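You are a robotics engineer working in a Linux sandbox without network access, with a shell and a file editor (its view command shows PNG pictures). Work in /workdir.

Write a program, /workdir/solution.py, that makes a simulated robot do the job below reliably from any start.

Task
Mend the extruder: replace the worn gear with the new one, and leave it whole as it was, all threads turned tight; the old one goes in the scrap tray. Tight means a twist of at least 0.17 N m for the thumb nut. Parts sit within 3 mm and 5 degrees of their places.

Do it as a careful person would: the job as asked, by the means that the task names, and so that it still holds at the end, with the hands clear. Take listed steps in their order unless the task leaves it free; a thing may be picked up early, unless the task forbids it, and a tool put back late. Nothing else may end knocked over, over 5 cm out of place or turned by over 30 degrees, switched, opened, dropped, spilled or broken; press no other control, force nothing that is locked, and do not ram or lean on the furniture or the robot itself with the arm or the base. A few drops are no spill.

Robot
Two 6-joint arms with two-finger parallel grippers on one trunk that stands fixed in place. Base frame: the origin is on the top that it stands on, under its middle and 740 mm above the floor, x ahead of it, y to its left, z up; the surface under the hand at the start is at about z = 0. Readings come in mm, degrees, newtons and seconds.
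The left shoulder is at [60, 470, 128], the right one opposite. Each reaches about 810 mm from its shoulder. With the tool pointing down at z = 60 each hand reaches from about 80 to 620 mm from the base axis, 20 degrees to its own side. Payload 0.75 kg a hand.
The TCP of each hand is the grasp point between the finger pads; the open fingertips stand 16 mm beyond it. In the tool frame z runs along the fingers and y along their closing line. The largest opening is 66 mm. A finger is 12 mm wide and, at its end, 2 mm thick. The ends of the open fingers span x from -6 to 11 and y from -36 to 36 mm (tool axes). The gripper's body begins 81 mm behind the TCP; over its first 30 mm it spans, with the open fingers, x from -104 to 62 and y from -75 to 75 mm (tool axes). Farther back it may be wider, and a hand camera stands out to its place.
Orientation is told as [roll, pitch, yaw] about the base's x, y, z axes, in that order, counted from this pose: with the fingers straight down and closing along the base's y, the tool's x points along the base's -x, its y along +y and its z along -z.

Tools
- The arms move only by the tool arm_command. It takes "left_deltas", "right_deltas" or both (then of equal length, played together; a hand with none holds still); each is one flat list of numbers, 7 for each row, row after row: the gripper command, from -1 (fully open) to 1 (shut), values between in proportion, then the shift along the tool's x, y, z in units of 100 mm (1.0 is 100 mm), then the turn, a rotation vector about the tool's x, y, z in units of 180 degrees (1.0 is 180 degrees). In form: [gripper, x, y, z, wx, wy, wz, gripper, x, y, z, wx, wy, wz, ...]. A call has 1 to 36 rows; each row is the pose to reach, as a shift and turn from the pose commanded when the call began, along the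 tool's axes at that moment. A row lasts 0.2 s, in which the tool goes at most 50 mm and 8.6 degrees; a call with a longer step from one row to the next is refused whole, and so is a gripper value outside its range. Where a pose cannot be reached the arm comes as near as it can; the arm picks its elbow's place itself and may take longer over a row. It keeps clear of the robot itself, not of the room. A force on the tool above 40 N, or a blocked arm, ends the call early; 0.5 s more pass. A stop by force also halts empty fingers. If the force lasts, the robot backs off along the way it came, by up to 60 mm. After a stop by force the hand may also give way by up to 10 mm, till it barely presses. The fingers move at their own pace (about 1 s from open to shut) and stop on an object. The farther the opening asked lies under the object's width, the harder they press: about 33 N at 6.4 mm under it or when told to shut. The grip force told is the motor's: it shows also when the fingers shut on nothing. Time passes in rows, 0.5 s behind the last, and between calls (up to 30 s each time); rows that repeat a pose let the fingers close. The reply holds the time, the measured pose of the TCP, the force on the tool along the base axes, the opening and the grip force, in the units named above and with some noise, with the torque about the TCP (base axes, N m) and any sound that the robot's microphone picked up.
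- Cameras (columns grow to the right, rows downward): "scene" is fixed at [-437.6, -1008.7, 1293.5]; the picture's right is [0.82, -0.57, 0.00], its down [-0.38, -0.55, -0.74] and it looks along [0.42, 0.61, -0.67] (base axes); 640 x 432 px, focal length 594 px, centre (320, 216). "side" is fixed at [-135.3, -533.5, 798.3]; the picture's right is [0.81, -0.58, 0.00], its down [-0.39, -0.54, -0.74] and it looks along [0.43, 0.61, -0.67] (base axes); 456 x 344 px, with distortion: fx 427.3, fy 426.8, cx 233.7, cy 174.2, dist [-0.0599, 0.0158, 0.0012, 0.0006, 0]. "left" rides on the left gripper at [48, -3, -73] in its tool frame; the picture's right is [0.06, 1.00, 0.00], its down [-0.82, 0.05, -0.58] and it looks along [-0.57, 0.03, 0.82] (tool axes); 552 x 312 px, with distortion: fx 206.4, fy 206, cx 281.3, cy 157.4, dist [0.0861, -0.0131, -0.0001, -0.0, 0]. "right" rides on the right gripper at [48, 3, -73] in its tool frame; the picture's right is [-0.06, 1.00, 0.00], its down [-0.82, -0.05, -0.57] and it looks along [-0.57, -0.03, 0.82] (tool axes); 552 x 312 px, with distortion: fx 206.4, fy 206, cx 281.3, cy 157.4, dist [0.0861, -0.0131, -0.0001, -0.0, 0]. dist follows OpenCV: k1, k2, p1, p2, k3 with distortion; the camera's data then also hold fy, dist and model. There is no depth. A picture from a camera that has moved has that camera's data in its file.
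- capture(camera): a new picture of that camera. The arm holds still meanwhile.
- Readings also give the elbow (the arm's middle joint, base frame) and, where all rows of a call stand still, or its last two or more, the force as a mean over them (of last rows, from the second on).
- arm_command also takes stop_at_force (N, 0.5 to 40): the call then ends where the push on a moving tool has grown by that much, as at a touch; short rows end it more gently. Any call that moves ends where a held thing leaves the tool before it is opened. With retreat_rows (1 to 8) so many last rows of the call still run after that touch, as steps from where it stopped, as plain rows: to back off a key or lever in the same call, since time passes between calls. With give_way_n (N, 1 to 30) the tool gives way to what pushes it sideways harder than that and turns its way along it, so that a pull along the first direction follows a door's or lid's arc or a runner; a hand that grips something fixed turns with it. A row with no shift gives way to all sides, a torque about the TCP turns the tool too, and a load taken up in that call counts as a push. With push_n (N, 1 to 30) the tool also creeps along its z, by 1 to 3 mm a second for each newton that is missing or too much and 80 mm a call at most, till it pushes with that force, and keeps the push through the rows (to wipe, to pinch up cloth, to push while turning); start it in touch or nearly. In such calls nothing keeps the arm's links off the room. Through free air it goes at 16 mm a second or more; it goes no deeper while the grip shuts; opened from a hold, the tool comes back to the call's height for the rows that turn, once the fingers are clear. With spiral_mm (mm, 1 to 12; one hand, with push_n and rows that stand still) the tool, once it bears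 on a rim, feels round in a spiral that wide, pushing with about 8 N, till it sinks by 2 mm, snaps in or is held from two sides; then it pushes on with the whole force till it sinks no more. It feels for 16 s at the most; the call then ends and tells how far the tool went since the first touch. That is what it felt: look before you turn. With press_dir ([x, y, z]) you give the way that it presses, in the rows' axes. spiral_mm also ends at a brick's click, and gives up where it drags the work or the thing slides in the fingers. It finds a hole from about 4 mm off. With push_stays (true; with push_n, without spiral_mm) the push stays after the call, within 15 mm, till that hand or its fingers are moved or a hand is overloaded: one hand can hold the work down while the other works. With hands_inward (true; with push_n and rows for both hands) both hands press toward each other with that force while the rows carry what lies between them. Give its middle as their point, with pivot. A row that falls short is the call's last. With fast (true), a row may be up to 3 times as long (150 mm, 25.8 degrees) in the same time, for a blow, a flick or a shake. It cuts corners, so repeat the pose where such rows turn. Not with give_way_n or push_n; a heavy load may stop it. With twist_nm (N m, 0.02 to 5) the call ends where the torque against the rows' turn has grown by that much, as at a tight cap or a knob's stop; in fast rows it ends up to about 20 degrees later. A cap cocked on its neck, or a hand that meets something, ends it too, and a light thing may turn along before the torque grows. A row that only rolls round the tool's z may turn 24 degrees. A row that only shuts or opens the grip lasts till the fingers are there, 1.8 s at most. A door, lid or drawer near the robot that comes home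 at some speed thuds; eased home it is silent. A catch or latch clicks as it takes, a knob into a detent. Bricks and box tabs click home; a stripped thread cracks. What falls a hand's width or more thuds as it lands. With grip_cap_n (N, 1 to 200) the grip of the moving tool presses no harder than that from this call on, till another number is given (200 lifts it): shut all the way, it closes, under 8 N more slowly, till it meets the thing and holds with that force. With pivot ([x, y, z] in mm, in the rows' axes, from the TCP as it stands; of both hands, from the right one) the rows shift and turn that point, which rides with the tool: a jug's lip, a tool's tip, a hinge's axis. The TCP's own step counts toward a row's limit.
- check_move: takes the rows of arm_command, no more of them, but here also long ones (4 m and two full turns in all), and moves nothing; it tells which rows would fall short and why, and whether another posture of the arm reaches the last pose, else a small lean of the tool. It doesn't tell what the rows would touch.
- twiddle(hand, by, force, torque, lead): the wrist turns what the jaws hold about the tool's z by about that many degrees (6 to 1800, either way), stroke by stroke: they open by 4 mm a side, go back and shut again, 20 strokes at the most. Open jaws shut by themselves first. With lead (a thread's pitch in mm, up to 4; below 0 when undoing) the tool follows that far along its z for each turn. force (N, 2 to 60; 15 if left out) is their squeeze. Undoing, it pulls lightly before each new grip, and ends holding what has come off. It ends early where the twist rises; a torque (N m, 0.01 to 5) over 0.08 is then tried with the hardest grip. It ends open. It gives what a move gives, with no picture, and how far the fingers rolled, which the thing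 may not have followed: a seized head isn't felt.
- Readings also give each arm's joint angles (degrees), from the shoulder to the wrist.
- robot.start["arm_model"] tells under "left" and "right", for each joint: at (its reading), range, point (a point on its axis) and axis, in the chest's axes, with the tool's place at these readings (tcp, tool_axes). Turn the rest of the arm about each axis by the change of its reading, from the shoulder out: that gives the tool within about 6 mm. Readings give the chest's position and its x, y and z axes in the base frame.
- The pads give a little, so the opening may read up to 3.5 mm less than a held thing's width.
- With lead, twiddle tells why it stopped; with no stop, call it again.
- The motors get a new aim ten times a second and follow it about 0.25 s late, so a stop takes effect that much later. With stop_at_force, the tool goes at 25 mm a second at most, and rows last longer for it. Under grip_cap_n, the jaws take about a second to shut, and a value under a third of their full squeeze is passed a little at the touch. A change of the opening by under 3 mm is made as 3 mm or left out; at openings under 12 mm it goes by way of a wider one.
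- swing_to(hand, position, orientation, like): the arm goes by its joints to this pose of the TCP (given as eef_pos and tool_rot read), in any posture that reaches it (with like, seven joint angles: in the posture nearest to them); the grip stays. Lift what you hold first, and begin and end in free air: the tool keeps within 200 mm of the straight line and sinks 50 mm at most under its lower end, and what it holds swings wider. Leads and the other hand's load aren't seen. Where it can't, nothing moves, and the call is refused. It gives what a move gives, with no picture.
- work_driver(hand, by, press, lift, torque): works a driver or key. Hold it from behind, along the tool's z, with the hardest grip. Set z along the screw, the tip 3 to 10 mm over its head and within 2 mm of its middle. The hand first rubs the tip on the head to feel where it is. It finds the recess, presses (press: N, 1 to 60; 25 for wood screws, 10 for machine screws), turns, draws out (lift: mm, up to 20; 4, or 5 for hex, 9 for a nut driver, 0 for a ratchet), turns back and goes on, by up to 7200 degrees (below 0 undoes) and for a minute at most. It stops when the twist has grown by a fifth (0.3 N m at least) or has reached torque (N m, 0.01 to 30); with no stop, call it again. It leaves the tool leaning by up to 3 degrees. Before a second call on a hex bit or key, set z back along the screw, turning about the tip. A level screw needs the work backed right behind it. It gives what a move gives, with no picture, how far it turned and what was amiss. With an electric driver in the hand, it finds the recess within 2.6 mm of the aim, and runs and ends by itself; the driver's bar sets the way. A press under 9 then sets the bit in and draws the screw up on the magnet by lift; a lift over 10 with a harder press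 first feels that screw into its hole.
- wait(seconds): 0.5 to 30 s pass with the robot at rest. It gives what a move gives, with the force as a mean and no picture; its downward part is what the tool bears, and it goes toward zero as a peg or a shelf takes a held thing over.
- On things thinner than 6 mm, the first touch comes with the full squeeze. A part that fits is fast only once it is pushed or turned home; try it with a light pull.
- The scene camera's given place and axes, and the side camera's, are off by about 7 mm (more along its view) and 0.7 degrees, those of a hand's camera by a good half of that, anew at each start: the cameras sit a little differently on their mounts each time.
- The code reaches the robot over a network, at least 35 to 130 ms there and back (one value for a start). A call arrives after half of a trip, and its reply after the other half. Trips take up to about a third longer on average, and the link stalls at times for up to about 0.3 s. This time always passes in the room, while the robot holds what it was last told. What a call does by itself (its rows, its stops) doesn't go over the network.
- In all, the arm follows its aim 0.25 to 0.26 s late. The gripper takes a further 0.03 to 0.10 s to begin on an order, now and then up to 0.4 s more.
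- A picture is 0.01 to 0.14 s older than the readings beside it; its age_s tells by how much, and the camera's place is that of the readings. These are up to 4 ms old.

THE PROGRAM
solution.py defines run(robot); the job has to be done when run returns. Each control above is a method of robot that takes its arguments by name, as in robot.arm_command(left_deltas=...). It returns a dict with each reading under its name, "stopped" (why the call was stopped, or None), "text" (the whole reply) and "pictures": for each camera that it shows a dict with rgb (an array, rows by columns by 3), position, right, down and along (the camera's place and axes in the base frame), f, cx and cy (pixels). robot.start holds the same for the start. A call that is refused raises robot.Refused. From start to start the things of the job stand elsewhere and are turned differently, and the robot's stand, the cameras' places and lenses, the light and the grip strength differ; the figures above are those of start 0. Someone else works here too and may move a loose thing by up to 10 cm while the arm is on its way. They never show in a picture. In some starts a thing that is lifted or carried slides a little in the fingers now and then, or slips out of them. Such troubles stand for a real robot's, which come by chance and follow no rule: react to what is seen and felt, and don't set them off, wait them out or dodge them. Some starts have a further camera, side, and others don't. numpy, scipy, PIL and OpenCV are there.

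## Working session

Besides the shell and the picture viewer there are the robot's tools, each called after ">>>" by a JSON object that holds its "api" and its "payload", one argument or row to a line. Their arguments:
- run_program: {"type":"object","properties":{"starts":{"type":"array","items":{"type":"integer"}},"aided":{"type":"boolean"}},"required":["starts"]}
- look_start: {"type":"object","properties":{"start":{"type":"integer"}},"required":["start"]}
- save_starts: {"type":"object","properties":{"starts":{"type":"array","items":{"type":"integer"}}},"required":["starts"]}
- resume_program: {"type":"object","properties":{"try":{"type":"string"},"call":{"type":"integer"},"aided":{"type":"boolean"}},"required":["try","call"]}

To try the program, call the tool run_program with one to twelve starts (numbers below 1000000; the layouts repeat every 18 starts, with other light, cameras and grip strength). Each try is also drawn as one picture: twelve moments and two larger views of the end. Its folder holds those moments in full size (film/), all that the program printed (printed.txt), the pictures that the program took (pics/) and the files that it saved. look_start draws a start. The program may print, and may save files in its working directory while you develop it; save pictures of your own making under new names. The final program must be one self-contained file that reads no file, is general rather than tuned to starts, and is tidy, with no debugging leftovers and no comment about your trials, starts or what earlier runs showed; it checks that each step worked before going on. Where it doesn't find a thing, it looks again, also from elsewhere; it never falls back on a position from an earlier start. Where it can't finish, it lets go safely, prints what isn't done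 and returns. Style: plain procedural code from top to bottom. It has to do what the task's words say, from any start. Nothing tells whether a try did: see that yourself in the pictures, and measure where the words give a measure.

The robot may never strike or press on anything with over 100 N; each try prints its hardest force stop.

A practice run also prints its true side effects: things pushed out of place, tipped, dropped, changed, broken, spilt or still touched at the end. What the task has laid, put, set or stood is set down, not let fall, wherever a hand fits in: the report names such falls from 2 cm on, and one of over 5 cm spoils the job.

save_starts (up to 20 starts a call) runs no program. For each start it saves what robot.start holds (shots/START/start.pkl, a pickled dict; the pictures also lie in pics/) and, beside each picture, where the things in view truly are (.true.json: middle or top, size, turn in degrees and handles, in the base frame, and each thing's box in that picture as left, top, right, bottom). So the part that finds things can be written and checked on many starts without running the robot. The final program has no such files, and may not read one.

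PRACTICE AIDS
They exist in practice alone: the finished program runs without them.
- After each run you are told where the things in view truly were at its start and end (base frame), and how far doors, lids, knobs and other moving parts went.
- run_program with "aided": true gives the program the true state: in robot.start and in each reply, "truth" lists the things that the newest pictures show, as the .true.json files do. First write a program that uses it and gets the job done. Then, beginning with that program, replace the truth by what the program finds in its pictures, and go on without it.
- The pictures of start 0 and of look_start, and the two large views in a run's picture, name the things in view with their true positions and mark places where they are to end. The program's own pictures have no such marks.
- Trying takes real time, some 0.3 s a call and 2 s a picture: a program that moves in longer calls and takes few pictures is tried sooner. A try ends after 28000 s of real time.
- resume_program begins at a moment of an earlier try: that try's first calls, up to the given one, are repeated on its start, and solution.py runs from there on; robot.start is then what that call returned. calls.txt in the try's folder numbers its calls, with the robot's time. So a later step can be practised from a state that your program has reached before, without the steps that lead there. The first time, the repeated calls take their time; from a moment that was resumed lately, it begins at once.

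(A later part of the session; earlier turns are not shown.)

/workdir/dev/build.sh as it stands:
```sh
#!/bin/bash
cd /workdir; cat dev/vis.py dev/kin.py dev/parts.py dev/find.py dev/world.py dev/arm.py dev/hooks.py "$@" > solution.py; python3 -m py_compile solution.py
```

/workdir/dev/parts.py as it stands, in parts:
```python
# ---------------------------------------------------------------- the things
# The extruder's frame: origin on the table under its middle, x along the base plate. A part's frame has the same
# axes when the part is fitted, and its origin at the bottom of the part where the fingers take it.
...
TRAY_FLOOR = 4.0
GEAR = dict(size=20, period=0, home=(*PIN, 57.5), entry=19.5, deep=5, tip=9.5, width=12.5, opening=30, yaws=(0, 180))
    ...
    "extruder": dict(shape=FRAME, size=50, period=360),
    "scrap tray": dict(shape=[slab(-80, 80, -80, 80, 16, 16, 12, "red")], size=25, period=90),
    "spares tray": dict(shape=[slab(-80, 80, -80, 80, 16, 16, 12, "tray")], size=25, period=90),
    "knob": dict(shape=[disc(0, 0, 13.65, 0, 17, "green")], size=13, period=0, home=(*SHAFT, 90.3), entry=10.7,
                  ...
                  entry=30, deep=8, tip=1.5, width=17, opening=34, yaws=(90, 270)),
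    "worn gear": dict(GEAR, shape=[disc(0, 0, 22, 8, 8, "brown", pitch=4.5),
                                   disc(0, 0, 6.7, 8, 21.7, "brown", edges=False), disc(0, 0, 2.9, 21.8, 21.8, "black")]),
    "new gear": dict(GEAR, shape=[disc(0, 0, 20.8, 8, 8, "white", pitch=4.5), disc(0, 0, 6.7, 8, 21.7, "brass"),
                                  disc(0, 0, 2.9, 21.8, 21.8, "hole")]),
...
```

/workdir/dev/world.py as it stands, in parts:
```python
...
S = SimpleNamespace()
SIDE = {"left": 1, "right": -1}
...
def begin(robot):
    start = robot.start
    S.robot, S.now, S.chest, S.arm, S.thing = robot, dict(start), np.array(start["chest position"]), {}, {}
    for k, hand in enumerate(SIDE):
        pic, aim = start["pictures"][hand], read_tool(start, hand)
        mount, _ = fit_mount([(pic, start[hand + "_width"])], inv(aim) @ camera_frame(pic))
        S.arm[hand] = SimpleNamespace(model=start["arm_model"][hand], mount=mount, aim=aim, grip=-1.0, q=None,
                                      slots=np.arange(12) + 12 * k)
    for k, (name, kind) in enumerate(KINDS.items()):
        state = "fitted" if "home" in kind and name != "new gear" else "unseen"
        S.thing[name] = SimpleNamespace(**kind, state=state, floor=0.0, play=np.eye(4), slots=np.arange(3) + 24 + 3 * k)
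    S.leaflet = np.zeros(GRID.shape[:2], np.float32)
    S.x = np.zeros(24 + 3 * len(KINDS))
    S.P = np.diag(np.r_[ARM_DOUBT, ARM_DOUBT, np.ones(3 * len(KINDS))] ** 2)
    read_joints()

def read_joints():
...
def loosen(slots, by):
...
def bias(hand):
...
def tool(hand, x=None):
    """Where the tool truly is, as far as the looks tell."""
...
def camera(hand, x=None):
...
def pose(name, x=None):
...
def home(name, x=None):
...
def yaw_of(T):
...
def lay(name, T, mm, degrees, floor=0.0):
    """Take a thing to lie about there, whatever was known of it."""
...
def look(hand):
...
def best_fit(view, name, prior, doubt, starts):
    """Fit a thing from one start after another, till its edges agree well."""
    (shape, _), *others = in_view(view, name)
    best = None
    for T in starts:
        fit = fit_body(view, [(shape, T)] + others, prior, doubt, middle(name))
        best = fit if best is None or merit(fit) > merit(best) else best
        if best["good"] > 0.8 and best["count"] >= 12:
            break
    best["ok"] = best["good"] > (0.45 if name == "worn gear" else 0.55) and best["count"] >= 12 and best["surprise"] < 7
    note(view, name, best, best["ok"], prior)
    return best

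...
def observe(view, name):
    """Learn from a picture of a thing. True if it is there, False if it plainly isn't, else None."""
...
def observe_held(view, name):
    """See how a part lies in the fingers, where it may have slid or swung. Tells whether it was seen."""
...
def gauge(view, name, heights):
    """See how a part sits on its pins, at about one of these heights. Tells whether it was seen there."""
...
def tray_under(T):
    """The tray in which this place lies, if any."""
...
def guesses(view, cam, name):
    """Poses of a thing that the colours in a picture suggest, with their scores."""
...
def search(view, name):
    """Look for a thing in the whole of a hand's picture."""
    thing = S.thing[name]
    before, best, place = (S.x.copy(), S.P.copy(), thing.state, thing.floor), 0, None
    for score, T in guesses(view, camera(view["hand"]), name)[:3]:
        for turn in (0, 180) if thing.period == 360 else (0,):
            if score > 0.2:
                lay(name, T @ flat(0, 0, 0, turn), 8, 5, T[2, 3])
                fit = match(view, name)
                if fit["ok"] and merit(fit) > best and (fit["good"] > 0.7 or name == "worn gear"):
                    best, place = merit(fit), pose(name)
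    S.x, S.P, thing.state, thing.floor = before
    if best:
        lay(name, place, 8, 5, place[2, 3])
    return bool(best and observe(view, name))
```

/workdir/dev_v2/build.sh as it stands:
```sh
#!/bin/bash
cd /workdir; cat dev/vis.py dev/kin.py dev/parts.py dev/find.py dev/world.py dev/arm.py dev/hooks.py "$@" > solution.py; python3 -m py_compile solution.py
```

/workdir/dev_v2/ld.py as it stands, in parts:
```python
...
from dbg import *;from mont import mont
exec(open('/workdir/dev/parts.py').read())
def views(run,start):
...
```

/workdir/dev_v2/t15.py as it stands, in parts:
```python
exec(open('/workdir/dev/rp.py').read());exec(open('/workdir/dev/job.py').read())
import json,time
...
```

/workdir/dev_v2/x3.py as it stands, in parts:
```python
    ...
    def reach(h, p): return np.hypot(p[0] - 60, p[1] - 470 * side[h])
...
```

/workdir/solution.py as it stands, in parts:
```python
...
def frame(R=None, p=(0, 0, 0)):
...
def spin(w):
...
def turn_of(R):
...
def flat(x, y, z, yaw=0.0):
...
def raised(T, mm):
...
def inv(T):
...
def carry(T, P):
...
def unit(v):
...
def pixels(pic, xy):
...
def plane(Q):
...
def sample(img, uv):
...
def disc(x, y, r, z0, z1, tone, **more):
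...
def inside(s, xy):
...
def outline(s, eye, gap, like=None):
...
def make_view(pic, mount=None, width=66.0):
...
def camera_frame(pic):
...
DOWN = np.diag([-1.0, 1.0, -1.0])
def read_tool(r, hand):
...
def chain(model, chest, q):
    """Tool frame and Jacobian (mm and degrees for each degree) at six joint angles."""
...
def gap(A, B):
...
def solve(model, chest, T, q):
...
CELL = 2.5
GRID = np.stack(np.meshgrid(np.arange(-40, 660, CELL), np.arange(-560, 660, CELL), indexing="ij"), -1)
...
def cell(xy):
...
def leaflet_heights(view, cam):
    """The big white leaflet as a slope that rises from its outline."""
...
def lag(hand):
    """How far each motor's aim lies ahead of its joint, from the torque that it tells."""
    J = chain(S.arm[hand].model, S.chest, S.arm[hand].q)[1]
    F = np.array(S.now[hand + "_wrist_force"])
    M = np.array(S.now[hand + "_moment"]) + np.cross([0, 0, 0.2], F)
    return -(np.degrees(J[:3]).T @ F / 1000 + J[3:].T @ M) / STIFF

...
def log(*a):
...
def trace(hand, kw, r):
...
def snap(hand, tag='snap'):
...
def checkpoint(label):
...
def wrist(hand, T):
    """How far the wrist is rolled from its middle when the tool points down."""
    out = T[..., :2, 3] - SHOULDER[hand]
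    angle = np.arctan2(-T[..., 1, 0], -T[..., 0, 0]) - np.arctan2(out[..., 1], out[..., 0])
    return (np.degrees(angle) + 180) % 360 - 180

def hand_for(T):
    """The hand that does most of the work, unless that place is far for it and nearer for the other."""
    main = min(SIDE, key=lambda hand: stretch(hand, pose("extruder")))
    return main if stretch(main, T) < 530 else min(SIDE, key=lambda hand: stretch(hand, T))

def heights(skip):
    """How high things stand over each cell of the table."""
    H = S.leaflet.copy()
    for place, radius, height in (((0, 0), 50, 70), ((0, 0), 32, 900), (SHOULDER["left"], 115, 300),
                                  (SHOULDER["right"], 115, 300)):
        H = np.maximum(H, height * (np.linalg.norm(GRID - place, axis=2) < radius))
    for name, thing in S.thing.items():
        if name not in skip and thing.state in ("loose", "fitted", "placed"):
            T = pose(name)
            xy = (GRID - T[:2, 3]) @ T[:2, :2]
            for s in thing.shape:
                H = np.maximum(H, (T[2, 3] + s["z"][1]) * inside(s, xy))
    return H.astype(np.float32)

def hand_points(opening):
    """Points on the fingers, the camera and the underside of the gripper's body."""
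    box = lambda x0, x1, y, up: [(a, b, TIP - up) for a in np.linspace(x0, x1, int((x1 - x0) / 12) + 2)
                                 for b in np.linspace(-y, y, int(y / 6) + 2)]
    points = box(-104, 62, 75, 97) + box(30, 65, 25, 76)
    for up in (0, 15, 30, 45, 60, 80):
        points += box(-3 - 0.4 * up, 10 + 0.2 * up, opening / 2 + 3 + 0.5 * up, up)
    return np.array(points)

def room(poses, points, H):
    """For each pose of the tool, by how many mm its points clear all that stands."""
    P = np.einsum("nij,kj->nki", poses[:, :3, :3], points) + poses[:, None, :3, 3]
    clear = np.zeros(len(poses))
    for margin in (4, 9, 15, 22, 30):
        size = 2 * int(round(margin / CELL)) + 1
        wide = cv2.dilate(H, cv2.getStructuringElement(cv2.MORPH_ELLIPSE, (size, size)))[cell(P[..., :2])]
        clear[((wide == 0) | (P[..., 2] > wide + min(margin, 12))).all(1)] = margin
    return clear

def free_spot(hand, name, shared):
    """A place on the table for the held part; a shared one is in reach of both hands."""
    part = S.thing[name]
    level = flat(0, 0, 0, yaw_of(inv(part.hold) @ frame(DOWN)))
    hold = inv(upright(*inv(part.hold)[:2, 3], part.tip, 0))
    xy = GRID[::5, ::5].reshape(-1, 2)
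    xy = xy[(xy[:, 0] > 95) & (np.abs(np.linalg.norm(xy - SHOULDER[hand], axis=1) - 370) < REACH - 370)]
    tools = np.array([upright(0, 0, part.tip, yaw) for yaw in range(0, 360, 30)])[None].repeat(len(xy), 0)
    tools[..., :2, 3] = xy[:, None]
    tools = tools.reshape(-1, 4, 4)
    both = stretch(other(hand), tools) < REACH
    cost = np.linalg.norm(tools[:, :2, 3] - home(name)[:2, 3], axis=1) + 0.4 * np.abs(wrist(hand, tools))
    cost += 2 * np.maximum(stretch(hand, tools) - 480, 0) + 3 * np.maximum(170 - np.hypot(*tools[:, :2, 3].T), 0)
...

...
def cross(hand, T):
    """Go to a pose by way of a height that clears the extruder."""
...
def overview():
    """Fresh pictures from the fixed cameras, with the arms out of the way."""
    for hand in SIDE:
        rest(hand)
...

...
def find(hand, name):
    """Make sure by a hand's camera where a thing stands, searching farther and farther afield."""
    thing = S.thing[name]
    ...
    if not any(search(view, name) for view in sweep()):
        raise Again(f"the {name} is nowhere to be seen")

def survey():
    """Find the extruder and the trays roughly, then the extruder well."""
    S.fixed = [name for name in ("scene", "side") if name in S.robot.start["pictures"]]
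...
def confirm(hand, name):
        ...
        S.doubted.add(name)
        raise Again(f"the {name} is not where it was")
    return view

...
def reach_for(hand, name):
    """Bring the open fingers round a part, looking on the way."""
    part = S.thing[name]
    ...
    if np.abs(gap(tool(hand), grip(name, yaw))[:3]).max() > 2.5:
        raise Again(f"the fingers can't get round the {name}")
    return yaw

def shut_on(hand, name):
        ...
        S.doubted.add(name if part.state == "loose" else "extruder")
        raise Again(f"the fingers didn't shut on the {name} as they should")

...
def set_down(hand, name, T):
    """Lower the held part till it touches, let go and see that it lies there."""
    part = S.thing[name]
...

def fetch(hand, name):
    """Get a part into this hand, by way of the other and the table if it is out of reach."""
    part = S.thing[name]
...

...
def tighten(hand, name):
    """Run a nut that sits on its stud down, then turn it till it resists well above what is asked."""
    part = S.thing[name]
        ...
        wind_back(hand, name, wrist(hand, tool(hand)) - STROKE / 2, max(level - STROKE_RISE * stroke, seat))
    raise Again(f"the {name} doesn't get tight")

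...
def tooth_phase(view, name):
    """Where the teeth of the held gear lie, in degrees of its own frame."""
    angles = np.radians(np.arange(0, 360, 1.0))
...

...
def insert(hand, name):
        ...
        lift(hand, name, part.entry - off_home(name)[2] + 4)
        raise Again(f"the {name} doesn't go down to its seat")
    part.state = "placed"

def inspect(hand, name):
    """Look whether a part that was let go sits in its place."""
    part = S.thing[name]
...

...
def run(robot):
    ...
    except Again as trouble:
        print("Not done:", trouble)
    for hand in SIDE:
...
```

View /workdir/pics/m.png

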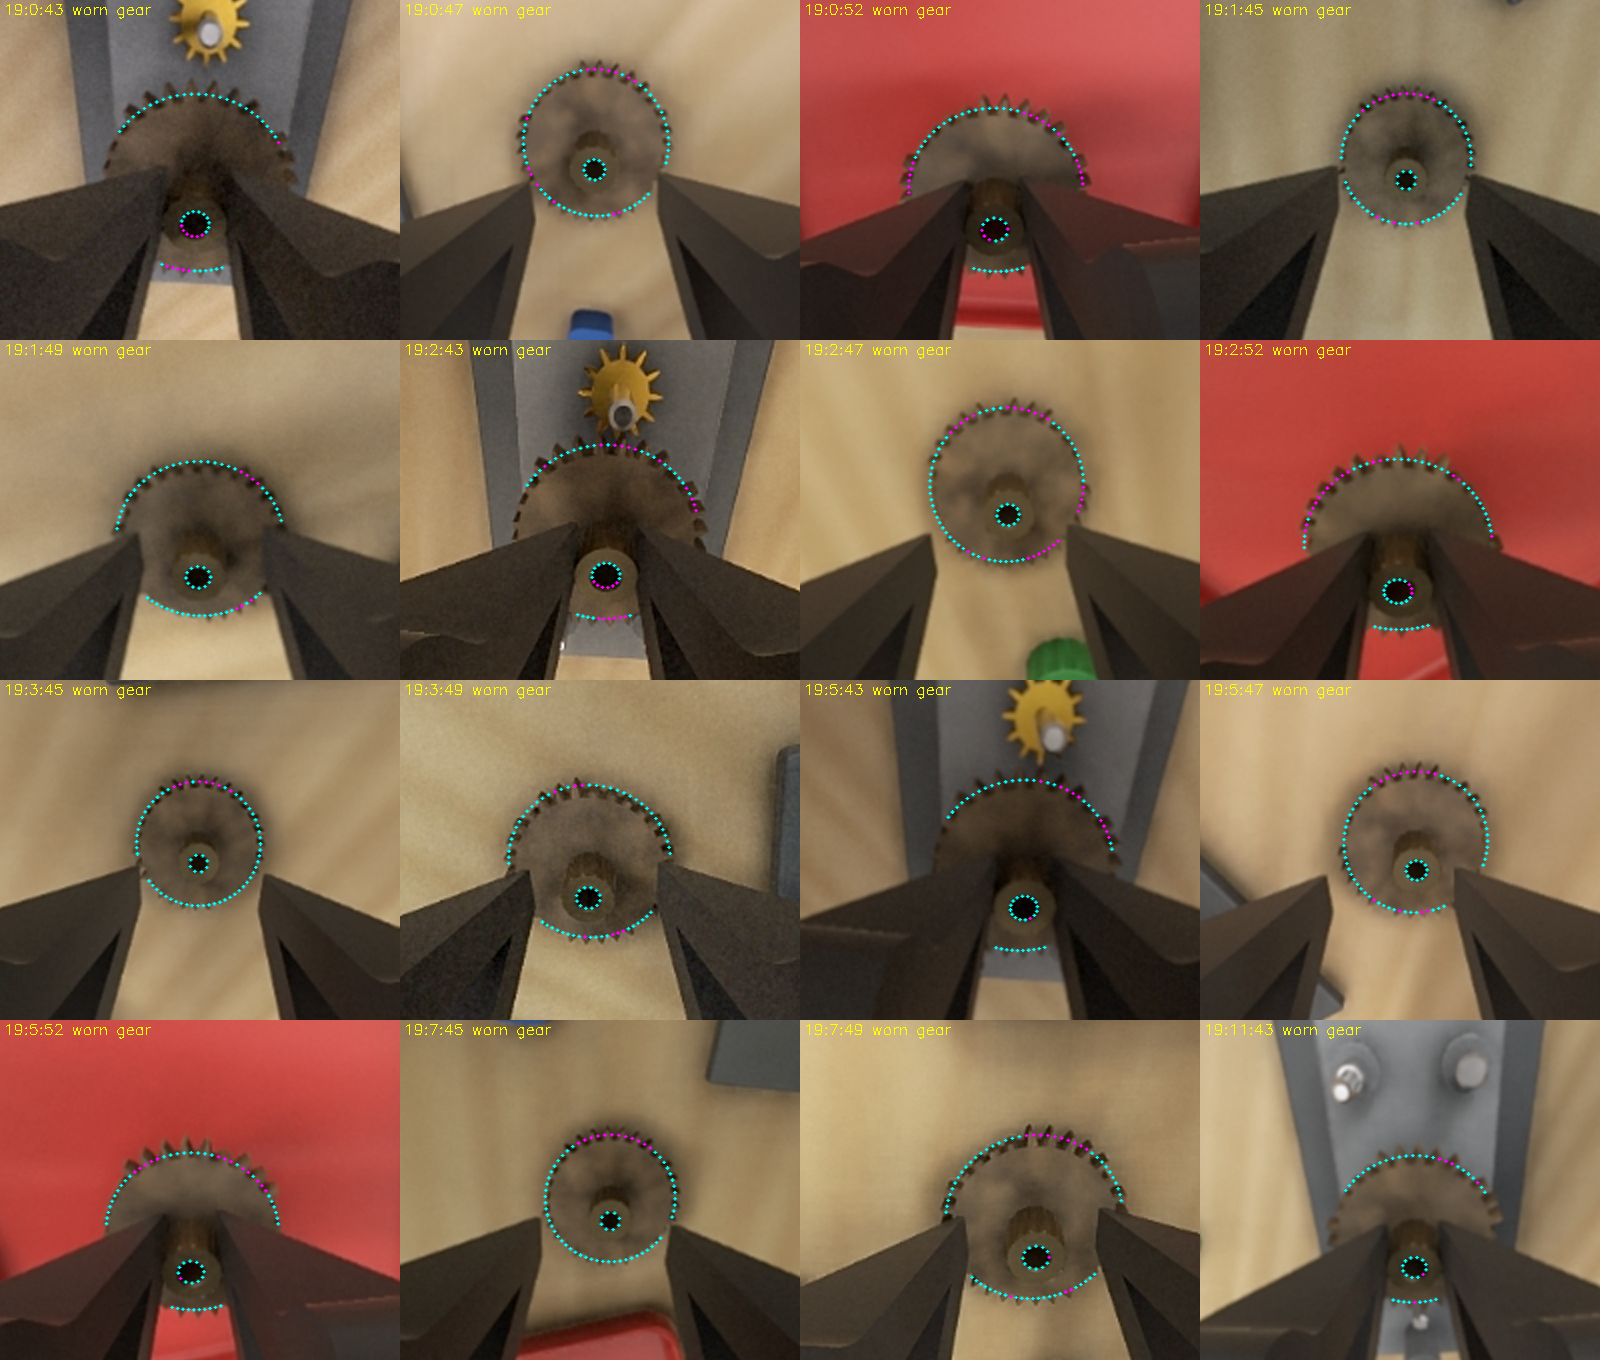

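```bash
cd /workdir; python3 - <<'E'
p='/workdir/dev/parts.py';s=open(p).read()
s=s.replace('''dict(GEAR, shape=[disc(0, 0, 22, 8, 8, "brown", pitch=4.5),
                                   disc(0, 0, 6.7, 8, 21.7, "brown", edges=False), disc(0, 0, 2.9, 21.8, 21.8, "black")]),''','''dict(GEAR, size=10, shape=[disc(0, 0, 22.5, 5, 5, "brown", pitch=9, rough=4),
                                            disc(0, 0, 6.7, 5, 21.7, "brown", edges=False),
                                            disc(0, 0, 2.9, 21.8, 21.8, "black")]),''')
open(p,'w').write(s)
p='/workdir/dev/world.py';s=open(p).read()
s=s.replace('(0.45 if name == "worn gear" else 0.55)','0.55').replace('(fit["good"] > 0.7 or name == "worn gear")','fit["good"] > 0.65')
s=s.replace('state=state, floor=0.0, play=np.eye(4), slots','state=state, floor=0.0, play=np.eye(4), doubted=False,\n                                        slots')
open(p,'w').write(s)
E
cat > dev/arm.py <<'E'
# ---------------------------------------------------------------- the arms

TIP = 16.3
STIFF = np.array([1e9, 4.0, 4.0, 1e9, 2.5, 1e9])
PLAY = np.array([0.15, 0.35, 0.28, 0.1, 0.14, 0.1])

class Again(Exception):
    """A step didn't work and may be tried anew."""

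def width(hand):
    return S.now[hand + "_width"]

def held_by(hand):
    return next((name for name, thing in S.thing.items() if thing.state == hand), None)

def command(hand, rows, end, **options):
    """One call of the arm. It notices a part that has left the fingers, and a stop that wasn't asked for."""
    reply = S.robot.arm_command(**{hand + "_deltas": [float(v) for v in rows]}, **options)
    S.now.update(reply)
    read_joints()
    reply["short"] = "out of reach" in reply["text"]
    yielded = reply["stopped"] or reply["short"] or "push_n" in options
    S.arm[hand].aim = read_tool(S.now, hand) if yielded else end
    trace(hand, options, reply)
    name = held_by(hand)
    if name and width(hand) < S.thing[name].width - 4:
        lay(name, pose(name), 30, 30)
        S.thing[name].state = "lost"
        raise Again(f"the {name} slipped out of the fingers")
    if reply["stopped"] and not options:
        S.thing["extruder"].doubted = True
        raise Again(f"the {hand} hand was stopped on its way")
    return reply

def part_way(A, g, t):
    return frame(spin(g[3:] * t) @ A[:3, :3], A[:3, 3] + g[:3] * t)

def play(hand, poses, **options):
    """Run rows through poses given as the arm reads them."""
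    arm, path = S.arm[hand], []
    for A, B in zip([arm.aim, *poses], poses):
        g = gap(A, B)
        n = int(max(np.linalg.norm(g[:3]) / 45, np.linalg.norm(g[3:]) / 8.4)) + 1
        path += [part_way(A, g, k / n) for k in range(1, n + 1)]
    for k in range(0, len(path), 36):
        rows = []
        for T in path[k:k + 36]:
            D = inv(arm.aim) @ T
            rows += [arm.grip, *(D[:3, 3] / 100), *(turn_of(D) / 180)]
        reply = command(hand, rows, T, **options)
        if reply["stopped"] or reply["short"]:
            break
    return reply

def joints_for(hand, T):
    """The joint readings at which the tool truly stands at T."""
    arm = S.arm[hand]
    return solve(arm.model, S.chest + S.x[arm.slots[6:9]], T, arm.q + bias(hand)) - bias(hand)

def aim_for(hand, T):
    return chain(S.arm[hand].model, S.chest, joints_for(hand, T))[0]

def move(hand, T, mm):
    """Go straight to a true pose nearby, by so many mm a row."""
    aim = S.arm[hand].aim
    g = gap(aim, aim_for(hand, T))
    n = int(np.linalg.norm(g[:3]) / mm) + 1
    return play(hand, [part_way(aim, g, min(k, n) / n) for k in range(1, n + 2)])

def shift(hand, up, mm=5.0, **options):
    """Raise or lower the aim."""
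    aim, n = S.arm[hand].aim, int(abs(up) / mm) + 1
    return play(hand, [raised(aim, up * min(k, n) / n) for k in range(1, n + 2)], **options)

def rise(hand, z, mm=10.0):
    """Go straight up till the tool is truly that high."""
    for _ in range(3):
        if tool(hand)[2, 3] < z - 1:
            shift(hand, z + 4 - tool(hand)[2, 3], mm)

def roll(hand, by, up=0.0, step=22.0, **options):
    """Turn about the tool's axis; above zero is the way that tightens."""
    arm, n = S.arm[hand], int(abs(by) / step) + 1
    rows = [v for t in np.arange(1, n + 1) / n for v in (arm.grip, 0, 0, -up * t / 100, 0, 0, by * t / 180)]
    return command(hand, rows, arm.aim @ flat(0, 0, -up, by), **options)

def lag(hand):
    """How far each motor's aim lies ahead of its joint, from the torque that it tells."""
    J = chain(S.arm[hand].model, S.chest, S.arm[hand].q)[1]
    F = np.array(S.now[hand + "_wrist_force"])
    M = np.array(S.now[hand + "_moment"]) + np.cross([0, 0, 0.2], F)
    return -(np.degrees(J[:3]).T @ F / 1000 + J[3:].T @ M) / STIFF

def coax(hand, T):
    """One step toward T, with each joint's aim led by what its friction takes."""
    arm, g = S.arm[hand], gap(tool(hand), T)
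    g[:3] *= min(1, 10 / (np.linalg.norm(g[:3]) + 1e-9))
    weight = np.array([1, 1, 0.6, 0.8, 0.8, 1.0])
    A = chain(arm.model, S.chest, arm.q + bias(hand))[1] * weight[:, None]
    want = np.linalg.solve(A.T @ A + np.diag([0.3, 1.5, 1.0, 0.1, 0.1, 0.01]), A.T @ (weight * g))
    ahead = np.where(STIFF < 10, PLAY * np.clip(want / 0.08, -1, 1) - lag(hand), 0)
    aimed = solve(arm.model, S.chest, arm.aim, arm.q)
    return play(hand, [chain(arm.model, S.chest, aimed + want + 0.7 * ahead)[0]] * 3)

def settle(hand, T, across=0.5, along=1.0, tries=10):
    """Work the joints through their friction till the tool stands at T."""
    for _ in range(tries):
        g = gap(tool(hand), T)
        if np.hypot(*g[:2]) < across and abs(g[2]) < along and np.abs(g[3:]).max() < 0.8:
            break
        coax(hand, T)

def open_to(hand, mm):
    arm = S.arm[hand]
    arm.grip = float(np.clip(1 - mm / 33.0, -1, 1))
    play(hand, [arm.aim])

def press(hand, newtons, **options):
    return play(hand, [S.arm[hand].aim] * 8, push_n=newtons, **options)

def upright(x, y, tip_z, yaw):
    """The tool pointing down with its fingertips there."""
    return flat(x, y, tip_z + TIP, yaw) @ frame(DOWN)

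def tips(hand):
    return carry(tool(hand), [0, 0, TIP])

def heading(T):
    """The yaw of a tool that points down."""
    return yaw_of(T @ frame(DOWN))
E
cat > dev/job.py <<'E'
# ---------------------------------------------------------------- room for the hands

SHOULDER = {"left": np.array([60.0, 470.0]), "right": np.array([60.0, -470.0])}
REACH = 550.0
SAFE = 132.0
PAD = 3.0

def other(hand):
    return "left" if hand == "right" else "right"

def stretch(hand, T):
    return np.linalg.norm(T[..., :2, 3] - SHOULDER[hand], axis=-1)

def nearest(T):
    return min(SIDE, key=lambda hand: stretch(hand, T))

def hand_for(T):
    """The hand that does most of the work, unless that place is far for it and nearer for the other."""
    main = nearest(pose("extruder"))
    return main if stretch(main, T) < 530 else nearest(T)

def wrist(hand, T):
    """How far the wrist is rolled from its middle when the tool points down."""
    out = T[..., :2, 3] - SHOULDER[hand]
    angle = np.arctan2(-T[..., 1, 0], -T[..., 0, 0]) - np.arctan2(out[..., 1], out[..., 0])
    return (np.degrees(angle) + 180) % 360 - 180

def heights(skip):
    """How high things stand over each cell of the table."""
    H = S.leaflet.copy()
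    for place, radius, height in (((0, 0), 50, 70), ((0, 0), 32, 900), (SHOULDER["left"], 115, 300),
                                  (SHOULDER["right"], 115, 300)):
        H = np.maximum(H, height * (np.linalg.norm(GRID - place, axis=2) < radius))
    for name, thing in S.thing.items():
        if name not in skip and thing.state in ("loose", "fitted", "perched"):
            T = pose(name)
            xy = (GRID - T[:2, 3]) @ T[:2, :2]
            for s in thing.shape:
                H = np.maximum(H, (T[2, 3] + s["z"][1]) * inside(s, xy))
    return H.astype(np.float32)

def widened(H, mm):
    size = 2 * int(round(mm / CELL)) + 1
    return cv2.dilate(H, cv2.getStructuringElement(cv2.MORPH_ELLIPSE, (size, size)))

def hand_points(opening):
    """Points on the fingers, the camera and the underside of the gripper's body."""
    box = lambda x0, x1, y, up: [(a, b, TIP - up) for a in np.linspace(x0, x1, int((x1 - x0) / 12) + 2)
                                 for b in np.linspace(-y, y, int(y / 6) + 2)]
    points = box(-104, 62, 75, 97) + box(30, 65, 25, 76)
    for up in (0, 15, 30, 45, 60, 80):
        points += box(-3 - 0.4 * up, 10 + 0.2 * up, opening / 2 + 3 + 0.5 * up, up)
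    return np.array(points)

def underside(name):
    rim = np.vstack([outline(s, np.array([0, 0, 500.0]), 8)[0] for s in S.thing[name].shape]) * [1, 1, 0]
    return np.vstack([rim, rim / 2])

def placed(poses, points):
    return np.einsum("nij,kj->nki", poses[:, :3, :3], points) + poses[:, None, :3, 3]

def room(poses, points, H):
    """For each pose of the tool, by how many mm its points clear all that stands."""
    P, clear = placed(poses, points), np.zeros(len(poses))
    for margin in (4, 9, 15, 22, 30):
        wide = widened(H, margin)[cell(P[..., :2])]
        clear[((wide == 0) | (P[..., 2] > wide + min(margin, 12))).all(1)] = margin
    return clear

def free_spot(hand, name, shared):
    """A place on the table for the held part; a shared one is in reach of both hands."""
    part = S.thing[name]
    level = flat(0, 0, 0, heading(inv(part.hold)))
    hold = inv(upright(*inv(part.hold)[:2, 3], part.tip, 0))
    xy = GRID[::5, ::5].reshape(-1, 2)
    xy = xy[(xy[:, 0] > 95) & (np.abs(np.linalg.norm(xy - SHOULDER[hand], axis=1) - 370) < REACH - 370)]
    tools = np.array([upright(0, 0, part.tip, yaw) for yaw in range(0, 360, 30)])[None].repeat(len(xy), 0)
    tools[..., :2, 3] = xy[:, None]
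    tools = tools.reshape(-1, 4, 4)
    both = stretch(other(hand), tools) < REACH
    cost = np.linalg.norm(tools[:, :2, 3] - home(name)[:2, 3], axis=1) + 0.4 * np.abs(wrist(hand, tools))
    cost += 2 * np.maximum(stretch(hand, tools) - 470, 0) + 3 * np.maximum(170 - np.hypot(*tools[:, :2, 3].T), 0)
    cost += 1000 * (np.abs(wrist(hand, tools)) > 140)
    cost += 1000 * ~both + 2 * np.maximum(stretch(other(hand), tools) - 500, 0) if shared else 120 * both
    order = np.argsort(cost)[:6000]
    points = np.vstack([hand_points(part.opening), carry(hold @ inv(level), underside(name))])
    clear = room(tools[order], points, heights([name]))
    best = np.argmin(cost[order] + 15 * (30 - clear) + 2000 * (clear == 0))
    log('   spot', name, tools[order[best]][:2, 3], 'wrist', wrist(hand, tools[order[best]]), 'clear', clear[best], 'cost', cost[order[best]])
    return tools[order[best]] @ hold @ inv(level)

def grip(name, yaw):
    """The tool's pose on a part. The thin cover is taken deeper where there is room under it."""
    part = S.thing[name]
    tip = -3.5 if name == "cover" and part.state != "loose" else part.tip
    return pose(name) @ upright(0, 0, tip, yaw) @ flat(-PAD if part.period else 0, 0, 0)

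def grip_yaw(hand, name):
    part = S.thing[name]
    yaws = np.array(part.yaws if part.period or part.state != "loose" else range(0, 360, 15))
    tools = np.array([grip(name, yaw) for yaw in yaws])
    cost = np.abs(wrist(hand, tools)) + 1000 * (np.abs(wrist(hand, tools)) > 165)
    if part.state == "loose":
        cost += 10 * (30 - room(tools, hand_points(part.opening), heights([name, tray_under(pose(name))])))
        if part.period:
            cost += np.abs(wrist(hand, home(name) @ inv(pose(name)) @ tools))
    return yaws[cost.argmin()]

# ---------------------------------------------------------------- moving about and looking

def travel(hand, T):
    """Go to a pose over all that stands. A held part is carried no higher than it must."""
    name, A = held_by(hand), tool(hand)
    g = gap(A, T)
    if np.hypot(*g[:2]) < 10 and abs(g[5]) < 15:
        return move(hand, T, 12)
    if abs(S.arm[hand].q[5] + np.diff([-wrist(hand, A), -wrist(hand, T)])[0] * 0) >= 0:
        g[5] += 360 * round((wrist(hand, T) - wrist(hand, A) - g[5]) / 360)
    t = np.linspace(0, 1, int(max(np.hypot(*g[:2]) / 5, abs(g[5]) / 4)) + 2)
    at = lambda k: flat(*(A[:3, 3] + k * g[:3]), heading(A) + k * g[5]) @ part_way(level(A), gap(level(A), level(T)), k)
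    level = lambda B: flat(0, 0, 0, -heading(B)) @ frame(B[:3, :3])
    path = np.array([at(k) for k in t])
    points = hand_points(width(hand))
    if name:
        points = np.vstack([points, carry(S.thing[name].hold, underside(name))])
    P = placed(path, points)
    under = np.clip(widened(heights([name]), 16)[cell(P[..., :2])], 18, 220)
    z = path[:, 2, 3] + (under + 20 - P[..., 2]).max(1)
    z = z if name else np.maximum(z, np.maximum(path[:, 2, 3], SAFE + TIP))
    rise(hand, z[0] - 8)
    z[0], z[-1] = max(z[0], tool(hand)[2, 3]), max(z[-1], T[2, 3])
    z = (z - 12 * np.abs(np.arange(len(z))[:, None] - np.arange(len(z)))).max(1)
    rise(hand, z[0] - 14)
    steps = np.hypot(np.hypot(*g[:2]) * t[1], np.diff(z)) / (12 if name else 30)
    rows = np.r_[0, np.cumsum(np.maximum(steps, abs(g[5]) * t[1] / 7.5))]
    ks = np.r_[np.interp(np.linspace(0, rows[-1], int(rows[-1]) + 2), rows, t), 1]
    play(hand, [aim_for(hand, raised(at(k), np.interp(k, t, z) - at(k)[2, 3])) for k in ks])
    if z[-1] > T[2, 3] + 3:
        move(hand, T, 12 if name else 18)

def rest(hand):
    T = upright(250, 330 * SIDE[hand], 250, 0)
    if np.linalg.norm(gap(tool(hand), T)[:3]) > 30:
        travel(hand, T)

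def hover(hand, xy, tip_z, yaw, back):
    """Look at a place from some mm behind it, or from as near as reach and room allow."""
    rest(other(hand))
    out = xy - back * spin([0, 0, yaw])[:2, 0] - SHOULDER[hand]
    far = np.clip(np.linalg.norm(out), 190, np.sqrt(595 ** 2 - (tip_z + 88) ** 2))
    tools = np.array([upright(*(SHOULDER[hand] + unit(out) * (far - k)), tip_z, yaw) for k in range(0, 200, 20)])
    tools[:, 0, 3] = np.maximum(tools[:, 0, 3], 130)
    T = tools[np.argmax(room(tools, hand_points(66), heights([])) >= 22)]
    travel(hand, T @ flat(0, 0, 0, wrist(hand, T) - np.clip(wrist(hand, T), -160, 160)))
    return look(hand)

def fixed_views(pictures):
    return [(make_view(pictures[name]), camera_frame(pictures[name])) for name in S.fixed]

def overview():
    """Fresh pictures from the fixed cameras, with the arms out of the way."""
    for hand in SIDE:
        rest(hand)
    return fixed_views({name: S.robot.capture(camera=name)["pictures"][name] for name in S.fixed})

def views_for(hand, name):
    """Hand pictures that may show a thing: where it was, where the fixed cameras suggest, then all over."""
    back = 20 if name == "extruder" else 65 if "tray" in name else 35
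    if S.thing[name].state != "unseen":
        xy = pose(name)[:2, 3]
        yaw = yaw_of(pose(name)) + 90 if name == "extruder" else 0
        yaw += 180 * (abs(wrist(hand, upright(*xy, 0, yaw))) > 140)
        for turn in (0, 80, -80, 180):
            yield hover(hand, xy, 175, yaw + turn, back)
    found = [item for view, cam in overview() for item in guesses(view, cam, name)]
    for score, T in sorted(found, key=lambda item: -item[0])[:3]:
        if score > 0.2:
            yield hover(hand_for(T), T[:2, 3], 150, 0, back)
    for hand, side in SIDE.items():
        for x, y in ((250, 330), (220, 180), (220, 30)):
            for yaw in (0, -90, 90):
                yield hover(hand, np.array([x, y * side]), 200, yaw, 0)

def find(name):
    """Make sure by a hand's camera where a thing stands, searching farther and farther afield."""
    thing = S.thing[name]
    for view in views_for(hand_for(pose(name)), name):
        if thing.state == "lost" and name != "extruder":
            observe(view, "extruder")
            if gauge(view, name, np.arange(0, thing.entry + 3, 4)):
                break
            thing.state = "lost"
        if thing.state == "loose" and not thing.doubted and observe(view, name) or search(view, name):
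            break
    else:
        raise Again(f"the {name} is nowhere to be seen")
    thing.doubted = False

def make_sure(name):
    """Find the extruder and this thing again if there is reason to doubt their places."""
    for n in ("extruder", name):
        if S.thing[n].doubted or S.thing[n].state in ("unseen", "lost"):
            for hand in SIDE:
                if not held_by(hand) and S.thing[n].state == "lost":
                    open_to(hand, min(width(hand) + 25, 66))
            find(n)

def survey():
    """Find the extruder and the trays roughly, then the extruder well."""
    S.fixed = [name for name in ("scene", "side") if name in S.robot.start["pictures"]]
    for hand in SIDE:
        rise(hand, 235, 25)
    views = overview() + fixed_views(S.robot.start["pictures"])
    for name in ("extruder", "scrap tray", "spares tray"):
        score, T = max((item for view, cam in views for item in guesses(view, cam, name)), key=lambda item: item[0])
        log('   rough', name, score, T[:2, 3], yaw_of(T))
        if score > 0.25:
            lay(name, T, 20, 6)
        S.thing[name].doubted = True
    find("extruder")
    hand = hand_for(pose("extruder"))
    for turn in (45, 90):
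        view = hover(hand, pose("extruder")[:2, 3], SAFE, yaw_of(pose("extruder")) + turn, 0)
        confirm(view, "extruder")
    slopes_seen = []
    for view, cam in views:
        score, T = guesses(view, cam, "extruder")[0]
        T = min((T, T @ flat(0, 0, 0, 180)), key=lambda A: abs(gap(A, pose("extruder"))[5]))
        error = gap(T, pose("extruder"))[:2]
        if score > 0.25 and np.linalg.norm(error) < 80:
            slopes_seen.append(leaflet_heights(view, frame(p=[*error, 0]) @ cam))
    S.leaflet = max(slopes_seen, key=np.sum, default=S.leaflet)
    for name in ("scrap tray", "spares tray"):
        make_sure(name)
    lay("new gear", pose("spares tray"), 25, 5, TRAY_FLOOR)
    S.thing["new gear"].doubted = True

# ---------------------------------------------------------------- taking and setting down

def confirm(view, name, surely=False):
    """Give the step up if a picture shows that a thing is no longer in its place."""
    if held_by(view["hand"]):
        observe_held(view, held_by(view["hand"]))
    seen = observe(view, name)
    if seen is False or surely and not seen:
        S.thing[name].doubted = True
        raise Again(f"the {name} is not where it was")

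def reach_for(hand, name):
    """Bring the open fingers round a part, looking on the way."""
    part = S.thing[name]
    subject = name if part.state == "loose" else "extruder"
    over = part.entry + 12 if subject == "extruder" else part.shape[-1]["z"][1] - part.tip + 18
    rest(other(hand))
    yaw = grip_yaw(hand, name)
    S.arm[hand].grip = 1 - part.opening / 33
    travel(hand, raised(grip(name, yaw), over + (20 if subject == "extruder" else 45)))
    confirm(look(hand), subject, True)
    move(hand, raised(grip(name, yaw), over), 10)
    confirm(look(hand), subject)
    settle(hand, raised(grip(name, yaw), over - 5), 1.5, 3)
    confirm(look(hand), subject)
    shift(hand, gap(tool(hand), grip(name, yaw))[2] + 3)
    confirm(look(hand), subject)
    settle(hand, grip(name, yaw), 0.8, 0.7)
    if np.abs(gap(tool(hand), grip(name, yaw))[:3]).max() > 2.5:
        S.thing[subject].doubted = True
        raise Again(f"the fingers can't get round the {name}")

def shut_on(hand, name):
    part = S.thing[name]
    open_to(hand, 0)
    if abs(width(hand) - part.width) > 2.5:
        open_to(hand, part.opening)
        lay(name, pose(name), 10, 10)
        part.state = "lost"
        raise Again(f"the fingers didn't shut on the {name} as they should")

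def lift(hand, name):
    """Draw the gripped part straight up, off the table or its pins."""
    part, start = S.thing[name], tool(hand)[2, 3]
    hold = inv(tool(hand)) @ pose(name)
    square = round(heading(inv(hold)) / 90) * 90 if part.period else heading(inv(hold))
    pinned, part.state = part.state != "loose", hand
    part.gripped = part.hold = frame(upright(0, 0, 0, square)[:3, :3].T, hold[:3, 3] * [1, 0, 1])
    if pinned:
        loosen(S.thing["extruder"].slots, [1, 1, 1])
        draw_off(hand, name)
    rise(hand, max(start + 18, tool(hand)[2, 3] + 6), 5)
    observe_held(look(hand), name)

def draw_off(hand, name):
    """Raise the held part till it is off its pins, but let go rather than lift the extruder by it."""
    part = S.thing[name]
    for _ in range(8):
        missing = part.entry + 3 - off_home(name)[2]
        if missing < 0:
            return
        shift(hand, min(missing + 3, 6 if "nut" in name else 15), 2.5)
        if S.now[hand + "_wrist_force"][2] < (-11.5 if "nut" in name else -15):
            break
    move(hand, tool(hand), 5)
    let_go(hand, name, "perched")
    raise Again(f"the {name} doesn't come off")

def let_go(hand, name, state):
    """Open the fingers on a part that sits on its pins."""
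    part = S.thing[name]
    part.play = flat(0, 0, max(off_home(name)[2], 0))
    part.state = state
    open_to(hand, part.opening)

def take(hand, name):
    reach_for(hand, name)
    shut_on(hand, name)
    lift(hand, name)

def set_down(hand, name, T):
    """Lower the held part till it touches, let go and see that it lies there."""
    part = S.thing[name]
    over = lambda: min(pose(name)[2, 3], tips(hand)[2]) - T[2, 3]
    travel(hand, raised(T @ inv(part.hold), 38))
    observe_held(look(hand), name)
    move(hand, raised(T @ inv(part.hold), 18), 10)
    settle(hand, raised(T @ inv(part.hold), 8), 2.5, 2, 4)
    for _ in range(4):
        shift(hand, -over() - 10, 3, stop_at_force=3)
        if over() < 2:
            break
    log('   down', pose(name)[:3, 3])
    lay(name, pose(name), 2, 3, T[2, 3])
    open_to(hand, part.opening)
    rise(hand, tool(hand)[2, 3] + 50, 8)
    part.doubted = not observe(look(hand), name)
    make_sure(name)

def fetch(hand, name):
    """Get a part into this hand, by way of the other and the table if it is out of reach."""
    part = S.thing[name]
    if part.state not in SIDE:
        take(hand if stretch(hand, pose(name)) < REACH else nearest(pose(name)), name)
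    if part.state == other(hand):
        set_down(other(hand), name, free_spot(other(hand), name, True))
        take(hand, name)

# ---------------------------------------------------------------- the thumb nuts

STROKE = 270.0
STROKE_RISE = 0.6
THREAD = 5.2

def grip_nut(hand, name, roll_to):
    """Open, wind the wrist back, see how high the nut stands and shut on it squarely. Tells that height."""
    part = S.thing[name]
    open_to(hand, part.opening)
    roll(hand, wrist(hand, tool(hand)) - roll_to)
    view = look(hand)
    confirm(view, "extruder")
    gauge(view, name, [part.play[2, 3]])
    height = float(np.clip(part.play[2, 3], 0, THREAD + 1))
    part.play = flat(0, 0, height)
    settle(hand, home(name) @ upright(0, 0, max(height + 1.5, 4), heading(inv(home(name)) @ tool(hand))), 0.8, 1, 5)
    shut_on(hand, name)
    loosen(S.thing["extruder"].slots, [0.7, 0.7, 0.5])
    return height

def unscrew(hand, name):
    part = S.thing[name]
    reach_for(hand, name)
    counted = part.play[2, 3]
    for _ in range(18):
        height = grip_nut(hand, name, -STROKE / 2)
        roll(hand, -STROKE, STROKE_RISE)
        counted += STROKE_RISE
        part.play = flat(0, 0, min(height + STROKE_RISE, THREAD))
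        if counted > THREAD + 0.7 and height > THREAD - 1.6:
            part.play = flat(0, 0, THREAD)
            return lift(hand, name)
    raise Again(f"the {name} doesn't come loose")

def twist_home(hand, name):
    """Turn the gripped nut on by small steps. Tells the greatest torque with which it resisted."""
    felt = []
    while len(felt) < 5 and max(felt, default=0) < 0.27:
        roll(hand, 3.5)
        felt.append(S.robot.wait(seconds=1.0)[hand + "_moment"][2])
    log('   felt', felt)
    return max(felt)

def tighten(hand, name):
    """Run a nut that sits on its stud down, then turn it till it resists well above what is asked."""
    part, best = S.thing[name], 0
    for _ in range(16):
        height = grip_nut(hand, name, STROKE / 2)
        part.play = flat(0, 0, max(height - STROKE_RISE, 0))
        if roll(hand, STROKE, -STROKE_RISE, 22 if height > 1.6 else 9, twist_nm=0.15)["stopped"]:
            for tries in (1, 2, 3, 4):
                grip_nut(hand, name, STROKE / 2)
                torque = twist_home(hand, name)
                best = max(best, torque)
                if torque < 0.12:
                    break
                if torque > 0.26 or tries == 4 and best > 0.22:
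                    return open_to(hand, part.opening)
    raise Again(f"the {name} doesn't get tight")

# ---------------------------------------------------------------- fitting parts

def off_home(name):
    return carry(inv(home(name)), pose(name)[:3, 3])

def tooth_phase(view, name):
    """Where the teeth of the held gear lie, in degrees of its own frame."""
    angles = np.radians(np.arange(0, 360, 1.0))
    rim = np.c_[22.6 * np.cos(angles), 22.6 * np.sin(angles), np.full(360, 8.0)]
    uv = pixels(view["pic"], plane(carry(inv(camera(view["hand"])) @ pose(name), rim)))[None]
    light, shown = sample(view["log"], uv)[0].mean(1), sample(view["free"], uv)[0] > 0.99
    light = light - gaussian_filter1d(light, 5, mode="wrap")
    wave = (light * np.exp(30j * angles))[shown].sum()
    log('   phase', np.degrees(np.angle(wave)) / 30, abs(wave) / np.abs(light[shown]).sum())
    return np.degrees(np.angle(wave)) / 30

def feel_down(hand, name, goal):
    """Lower the held part in small steps. Tells whether it got onto all its pins."""
    stalls = 0
    while off_home(name)[2] > S.thing[name].deep and stalls < 4:
        height = off_home(name)[2]
        coax(hand, goal(height - 1.5))
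        stalls = stalls + 1 if off_home(name)[2] > height - 0.3 else 0
        log('   at', off_home(name))
    return stalls < 4

def insert(hand, name):
    """Bring the held part over its pins, down to its seat, and let go."""
    part, turn = S.thing[name], 0.0
    goal = lambda height: raised(home(name), height) @ flat(0, 0, 0, turn) @ inv(part.hold)
    if not part.period:
        yaw = min(part.yaws, key=lambda a: abs(wrist(hand, home(name) @ upright(0, 0, 0, a))))
        turn = yaw - heading(inv(part.hold))
    rest(other(hand))
    travel(hand, goal(part.entry + 22))
    view = look(hand)
    confirm(view, "extruder")
    if name == "new gear":
        turn += (6 - tooth_phase(view, name) - turn + 6) % 12 - 6
    settle(hand, goal(part.entry + 7), 1, 1.5, 5)
    confirm(look(hand), "extruder")
    settle(hand, goal(part.entry + 2), 0.5, 0.8, 8)
    confirm(look(hand), "extruder")
    on_stud = lambda: "nut" in name and off_home(name)[2] < 9
    if not feel_down(hand, name, goal) and not on_stud() and name != "knob":
        log('   stalled', off_home(name)); snap(hand)
        if name == "new gear" and off_home(name)[2] < 11:
            play(hand, [S.arm[hand].aim @ flat(0, 0, 0, a) for a in (2, 4, 6, 4, 2, 0, -2, -4, -6, -4, -2, 0)], push_n=2)
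        else:
            press(hand, 6, spiral_mm=3)
    for newtons in (20, 28) if name == "knob" else (2,) if "nut" in name else (4, 8):
        if not on_stud() and (off_home(name)[2] > 1.5 or newtons in (4, 20)):
            press(hand, newtons)
    loosen(S.thing["extruder"].slots, [1, 1, 1])
    log('   seat', off_home(name))
    if off_home(name)[2] > 2.5 and not on_stud():
        draw_off(hand, name)
        raise Again(f"the {name} doesn't go down to its seat")
    let_go(hand, name, "perched")
    if "nut" in name:
        part.play = flat(0, 0, THREAD)

def inspect(hand, name):
    """Look whether a part that was let go sits in its place."""
    part = S.thing[name]
    rise(hand, SAFE + TIP - 8, 8)
    open_to(hand, 66)
    view = look(hand)
    confirm(view, "extruder")
    if not gauge(view, name, [0]) and not gauge(view, name, np.arange(0, part.entry + 3, 4)):
        lay(name, home(name), 30, 30)
        part.state = "lost"
        raise Again(f"the {name} is not to be seen in its place")
    if part.play[2, 3] > 2 or np.abs(turn_of(part.play)).max() > 3.5:
        raise Again(f"the {name} doesn't sit right")
    part.state, part.play = "fitted", flat(*part.play[:2, 3], 0) if part.period else np.eye(4)

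# ---------------------------------------------------------------- the job

def take_off(name):
    part = S.thing[name]
    make_sure(name)
    if part.state in ("fitted", "perched"):
        (unscrew if "nut" in name else take)(hand_for(home(name)), name)
    if part.state in SIDE:
        set_down(part.state, name, free_spot(part.state, name, False))

def scrap(name):
    part, hand = S.thing[name], nearest(pose("scrap tray"))
    make_sure(name)
    if part.state != "loose" or tray_under(pose(name)) != "scrap tray":
        fetch(hand, name)
        T = flat(*pose("scrap tray")[:2, 3], TRAY_FLOOR, -heading(inv(part.hold)))
        set_down(hand, name, T)
    if tray_under(pose(name)) != "scrap tray":
        raise Again(f"the {name} is not in the scrap tray")

def put_on(name):
    part, hand = S.thing[name], hand_for(home(name))
    make_sure(name)
    if part.state == "perched" and "nut" in name:
        reach_for(hand, name)
    elif part.state != "perched" or part.play[2, 3] > 2 or np.abs(turn_of(part.play)).max() > 3.5:
        fetch(hand, name)
        insert(hand, name)
    elif np.linalg.norm(gap(tool(hand), home(name))[:2]) > 30:
        hover(hand, home(name)[:2, 3], SAFE, yaw_of(home(name)) + 90, 0)
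    if "nut" in name:
        tighten(hand, name)
    inspect(hand, name)

def clear_hands():
    for hand in SIDE:
        if held_by(hand):
            set_down(hand, held_by(hand), free_spot(hand, held_by(hand), False))
        rest(hand)

def attempt(step, *what, tries=8):
    for k in range(tries):
        try:
            for hand in SIDE:
                if S.arm[hand].grip > 0.99 and not held_by(hand):
                    open_to(hand, width(hand) + 12)
            step(*what)
            checkpoint((step.__name__ + "_" + "".join(what)).replace(" ", ""))
            return
        except Again as trouble:
            log('!!', trouble)
            checkpoint(f"again_{int(S.now['time'])}")
            if k == tries - 1:
                raise

def run(robot):
    begin(robot)
    try:
        attempt(survey)
        for name in ("knob", "nut A", "nut B", "cover", "lever"):
            attempt(take_off, name)
        attempt(scrap, "worn gear")
        for name in ("new gear", "lever", "cover", "nut A", "nut B", "knob"):
            attempt(put_on, name)
    except Again as trouble:
        print("Not done:", trouble)
    attempt(clear_hands)
E
python3 - <<'E'
p='/workdir/dev/job.py';s=open(p).read()
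s=s.replace('''    if abs(S.arm[hand].q[5] + np.diff([-wrist(hand, A), -wrist(hand, T)])[0] * 0) >= 0:
        g[5] += 360 * round((wrist(hand, T) - wrist(hand, A) - g[5]) / 360)
''','''    g[5] = (heading(T) - heading(A) + 180) % 360 - 180
    g[5] += 360 * round((wrist(hand, T) - wrist(hand, A) - g[5]) / 360)
''')
s=s.replace('''    at = lambda k: flat(*(A[:3, 3] + k * g[:3]), heading(A) + k * g[5]) @ part_way(level(A), gap(level(A), level(T)), k)
    level = lambda B: flat(0, 0, 0, -heading(B)) @ frame(B[:3, :3])
''','''    lean_from, lean_to = (flat(0, 0, 0, -heading(B)) @ frame(B[:3, :3]) for B in (A, T))
    at = lambda k: flat(*(A[:3, 3] + k * g[:3]), heading(A) + k * g[5]) @ part_way(lean_from, gap(lean_from, lean_to), k)
''')
open(p,'w').write(s)
E
dev/build.sh dev/job.py; python3 -m pyflakes solution.py 2>&1 | head
```

```text
python3.13: No module named pyflakes
```

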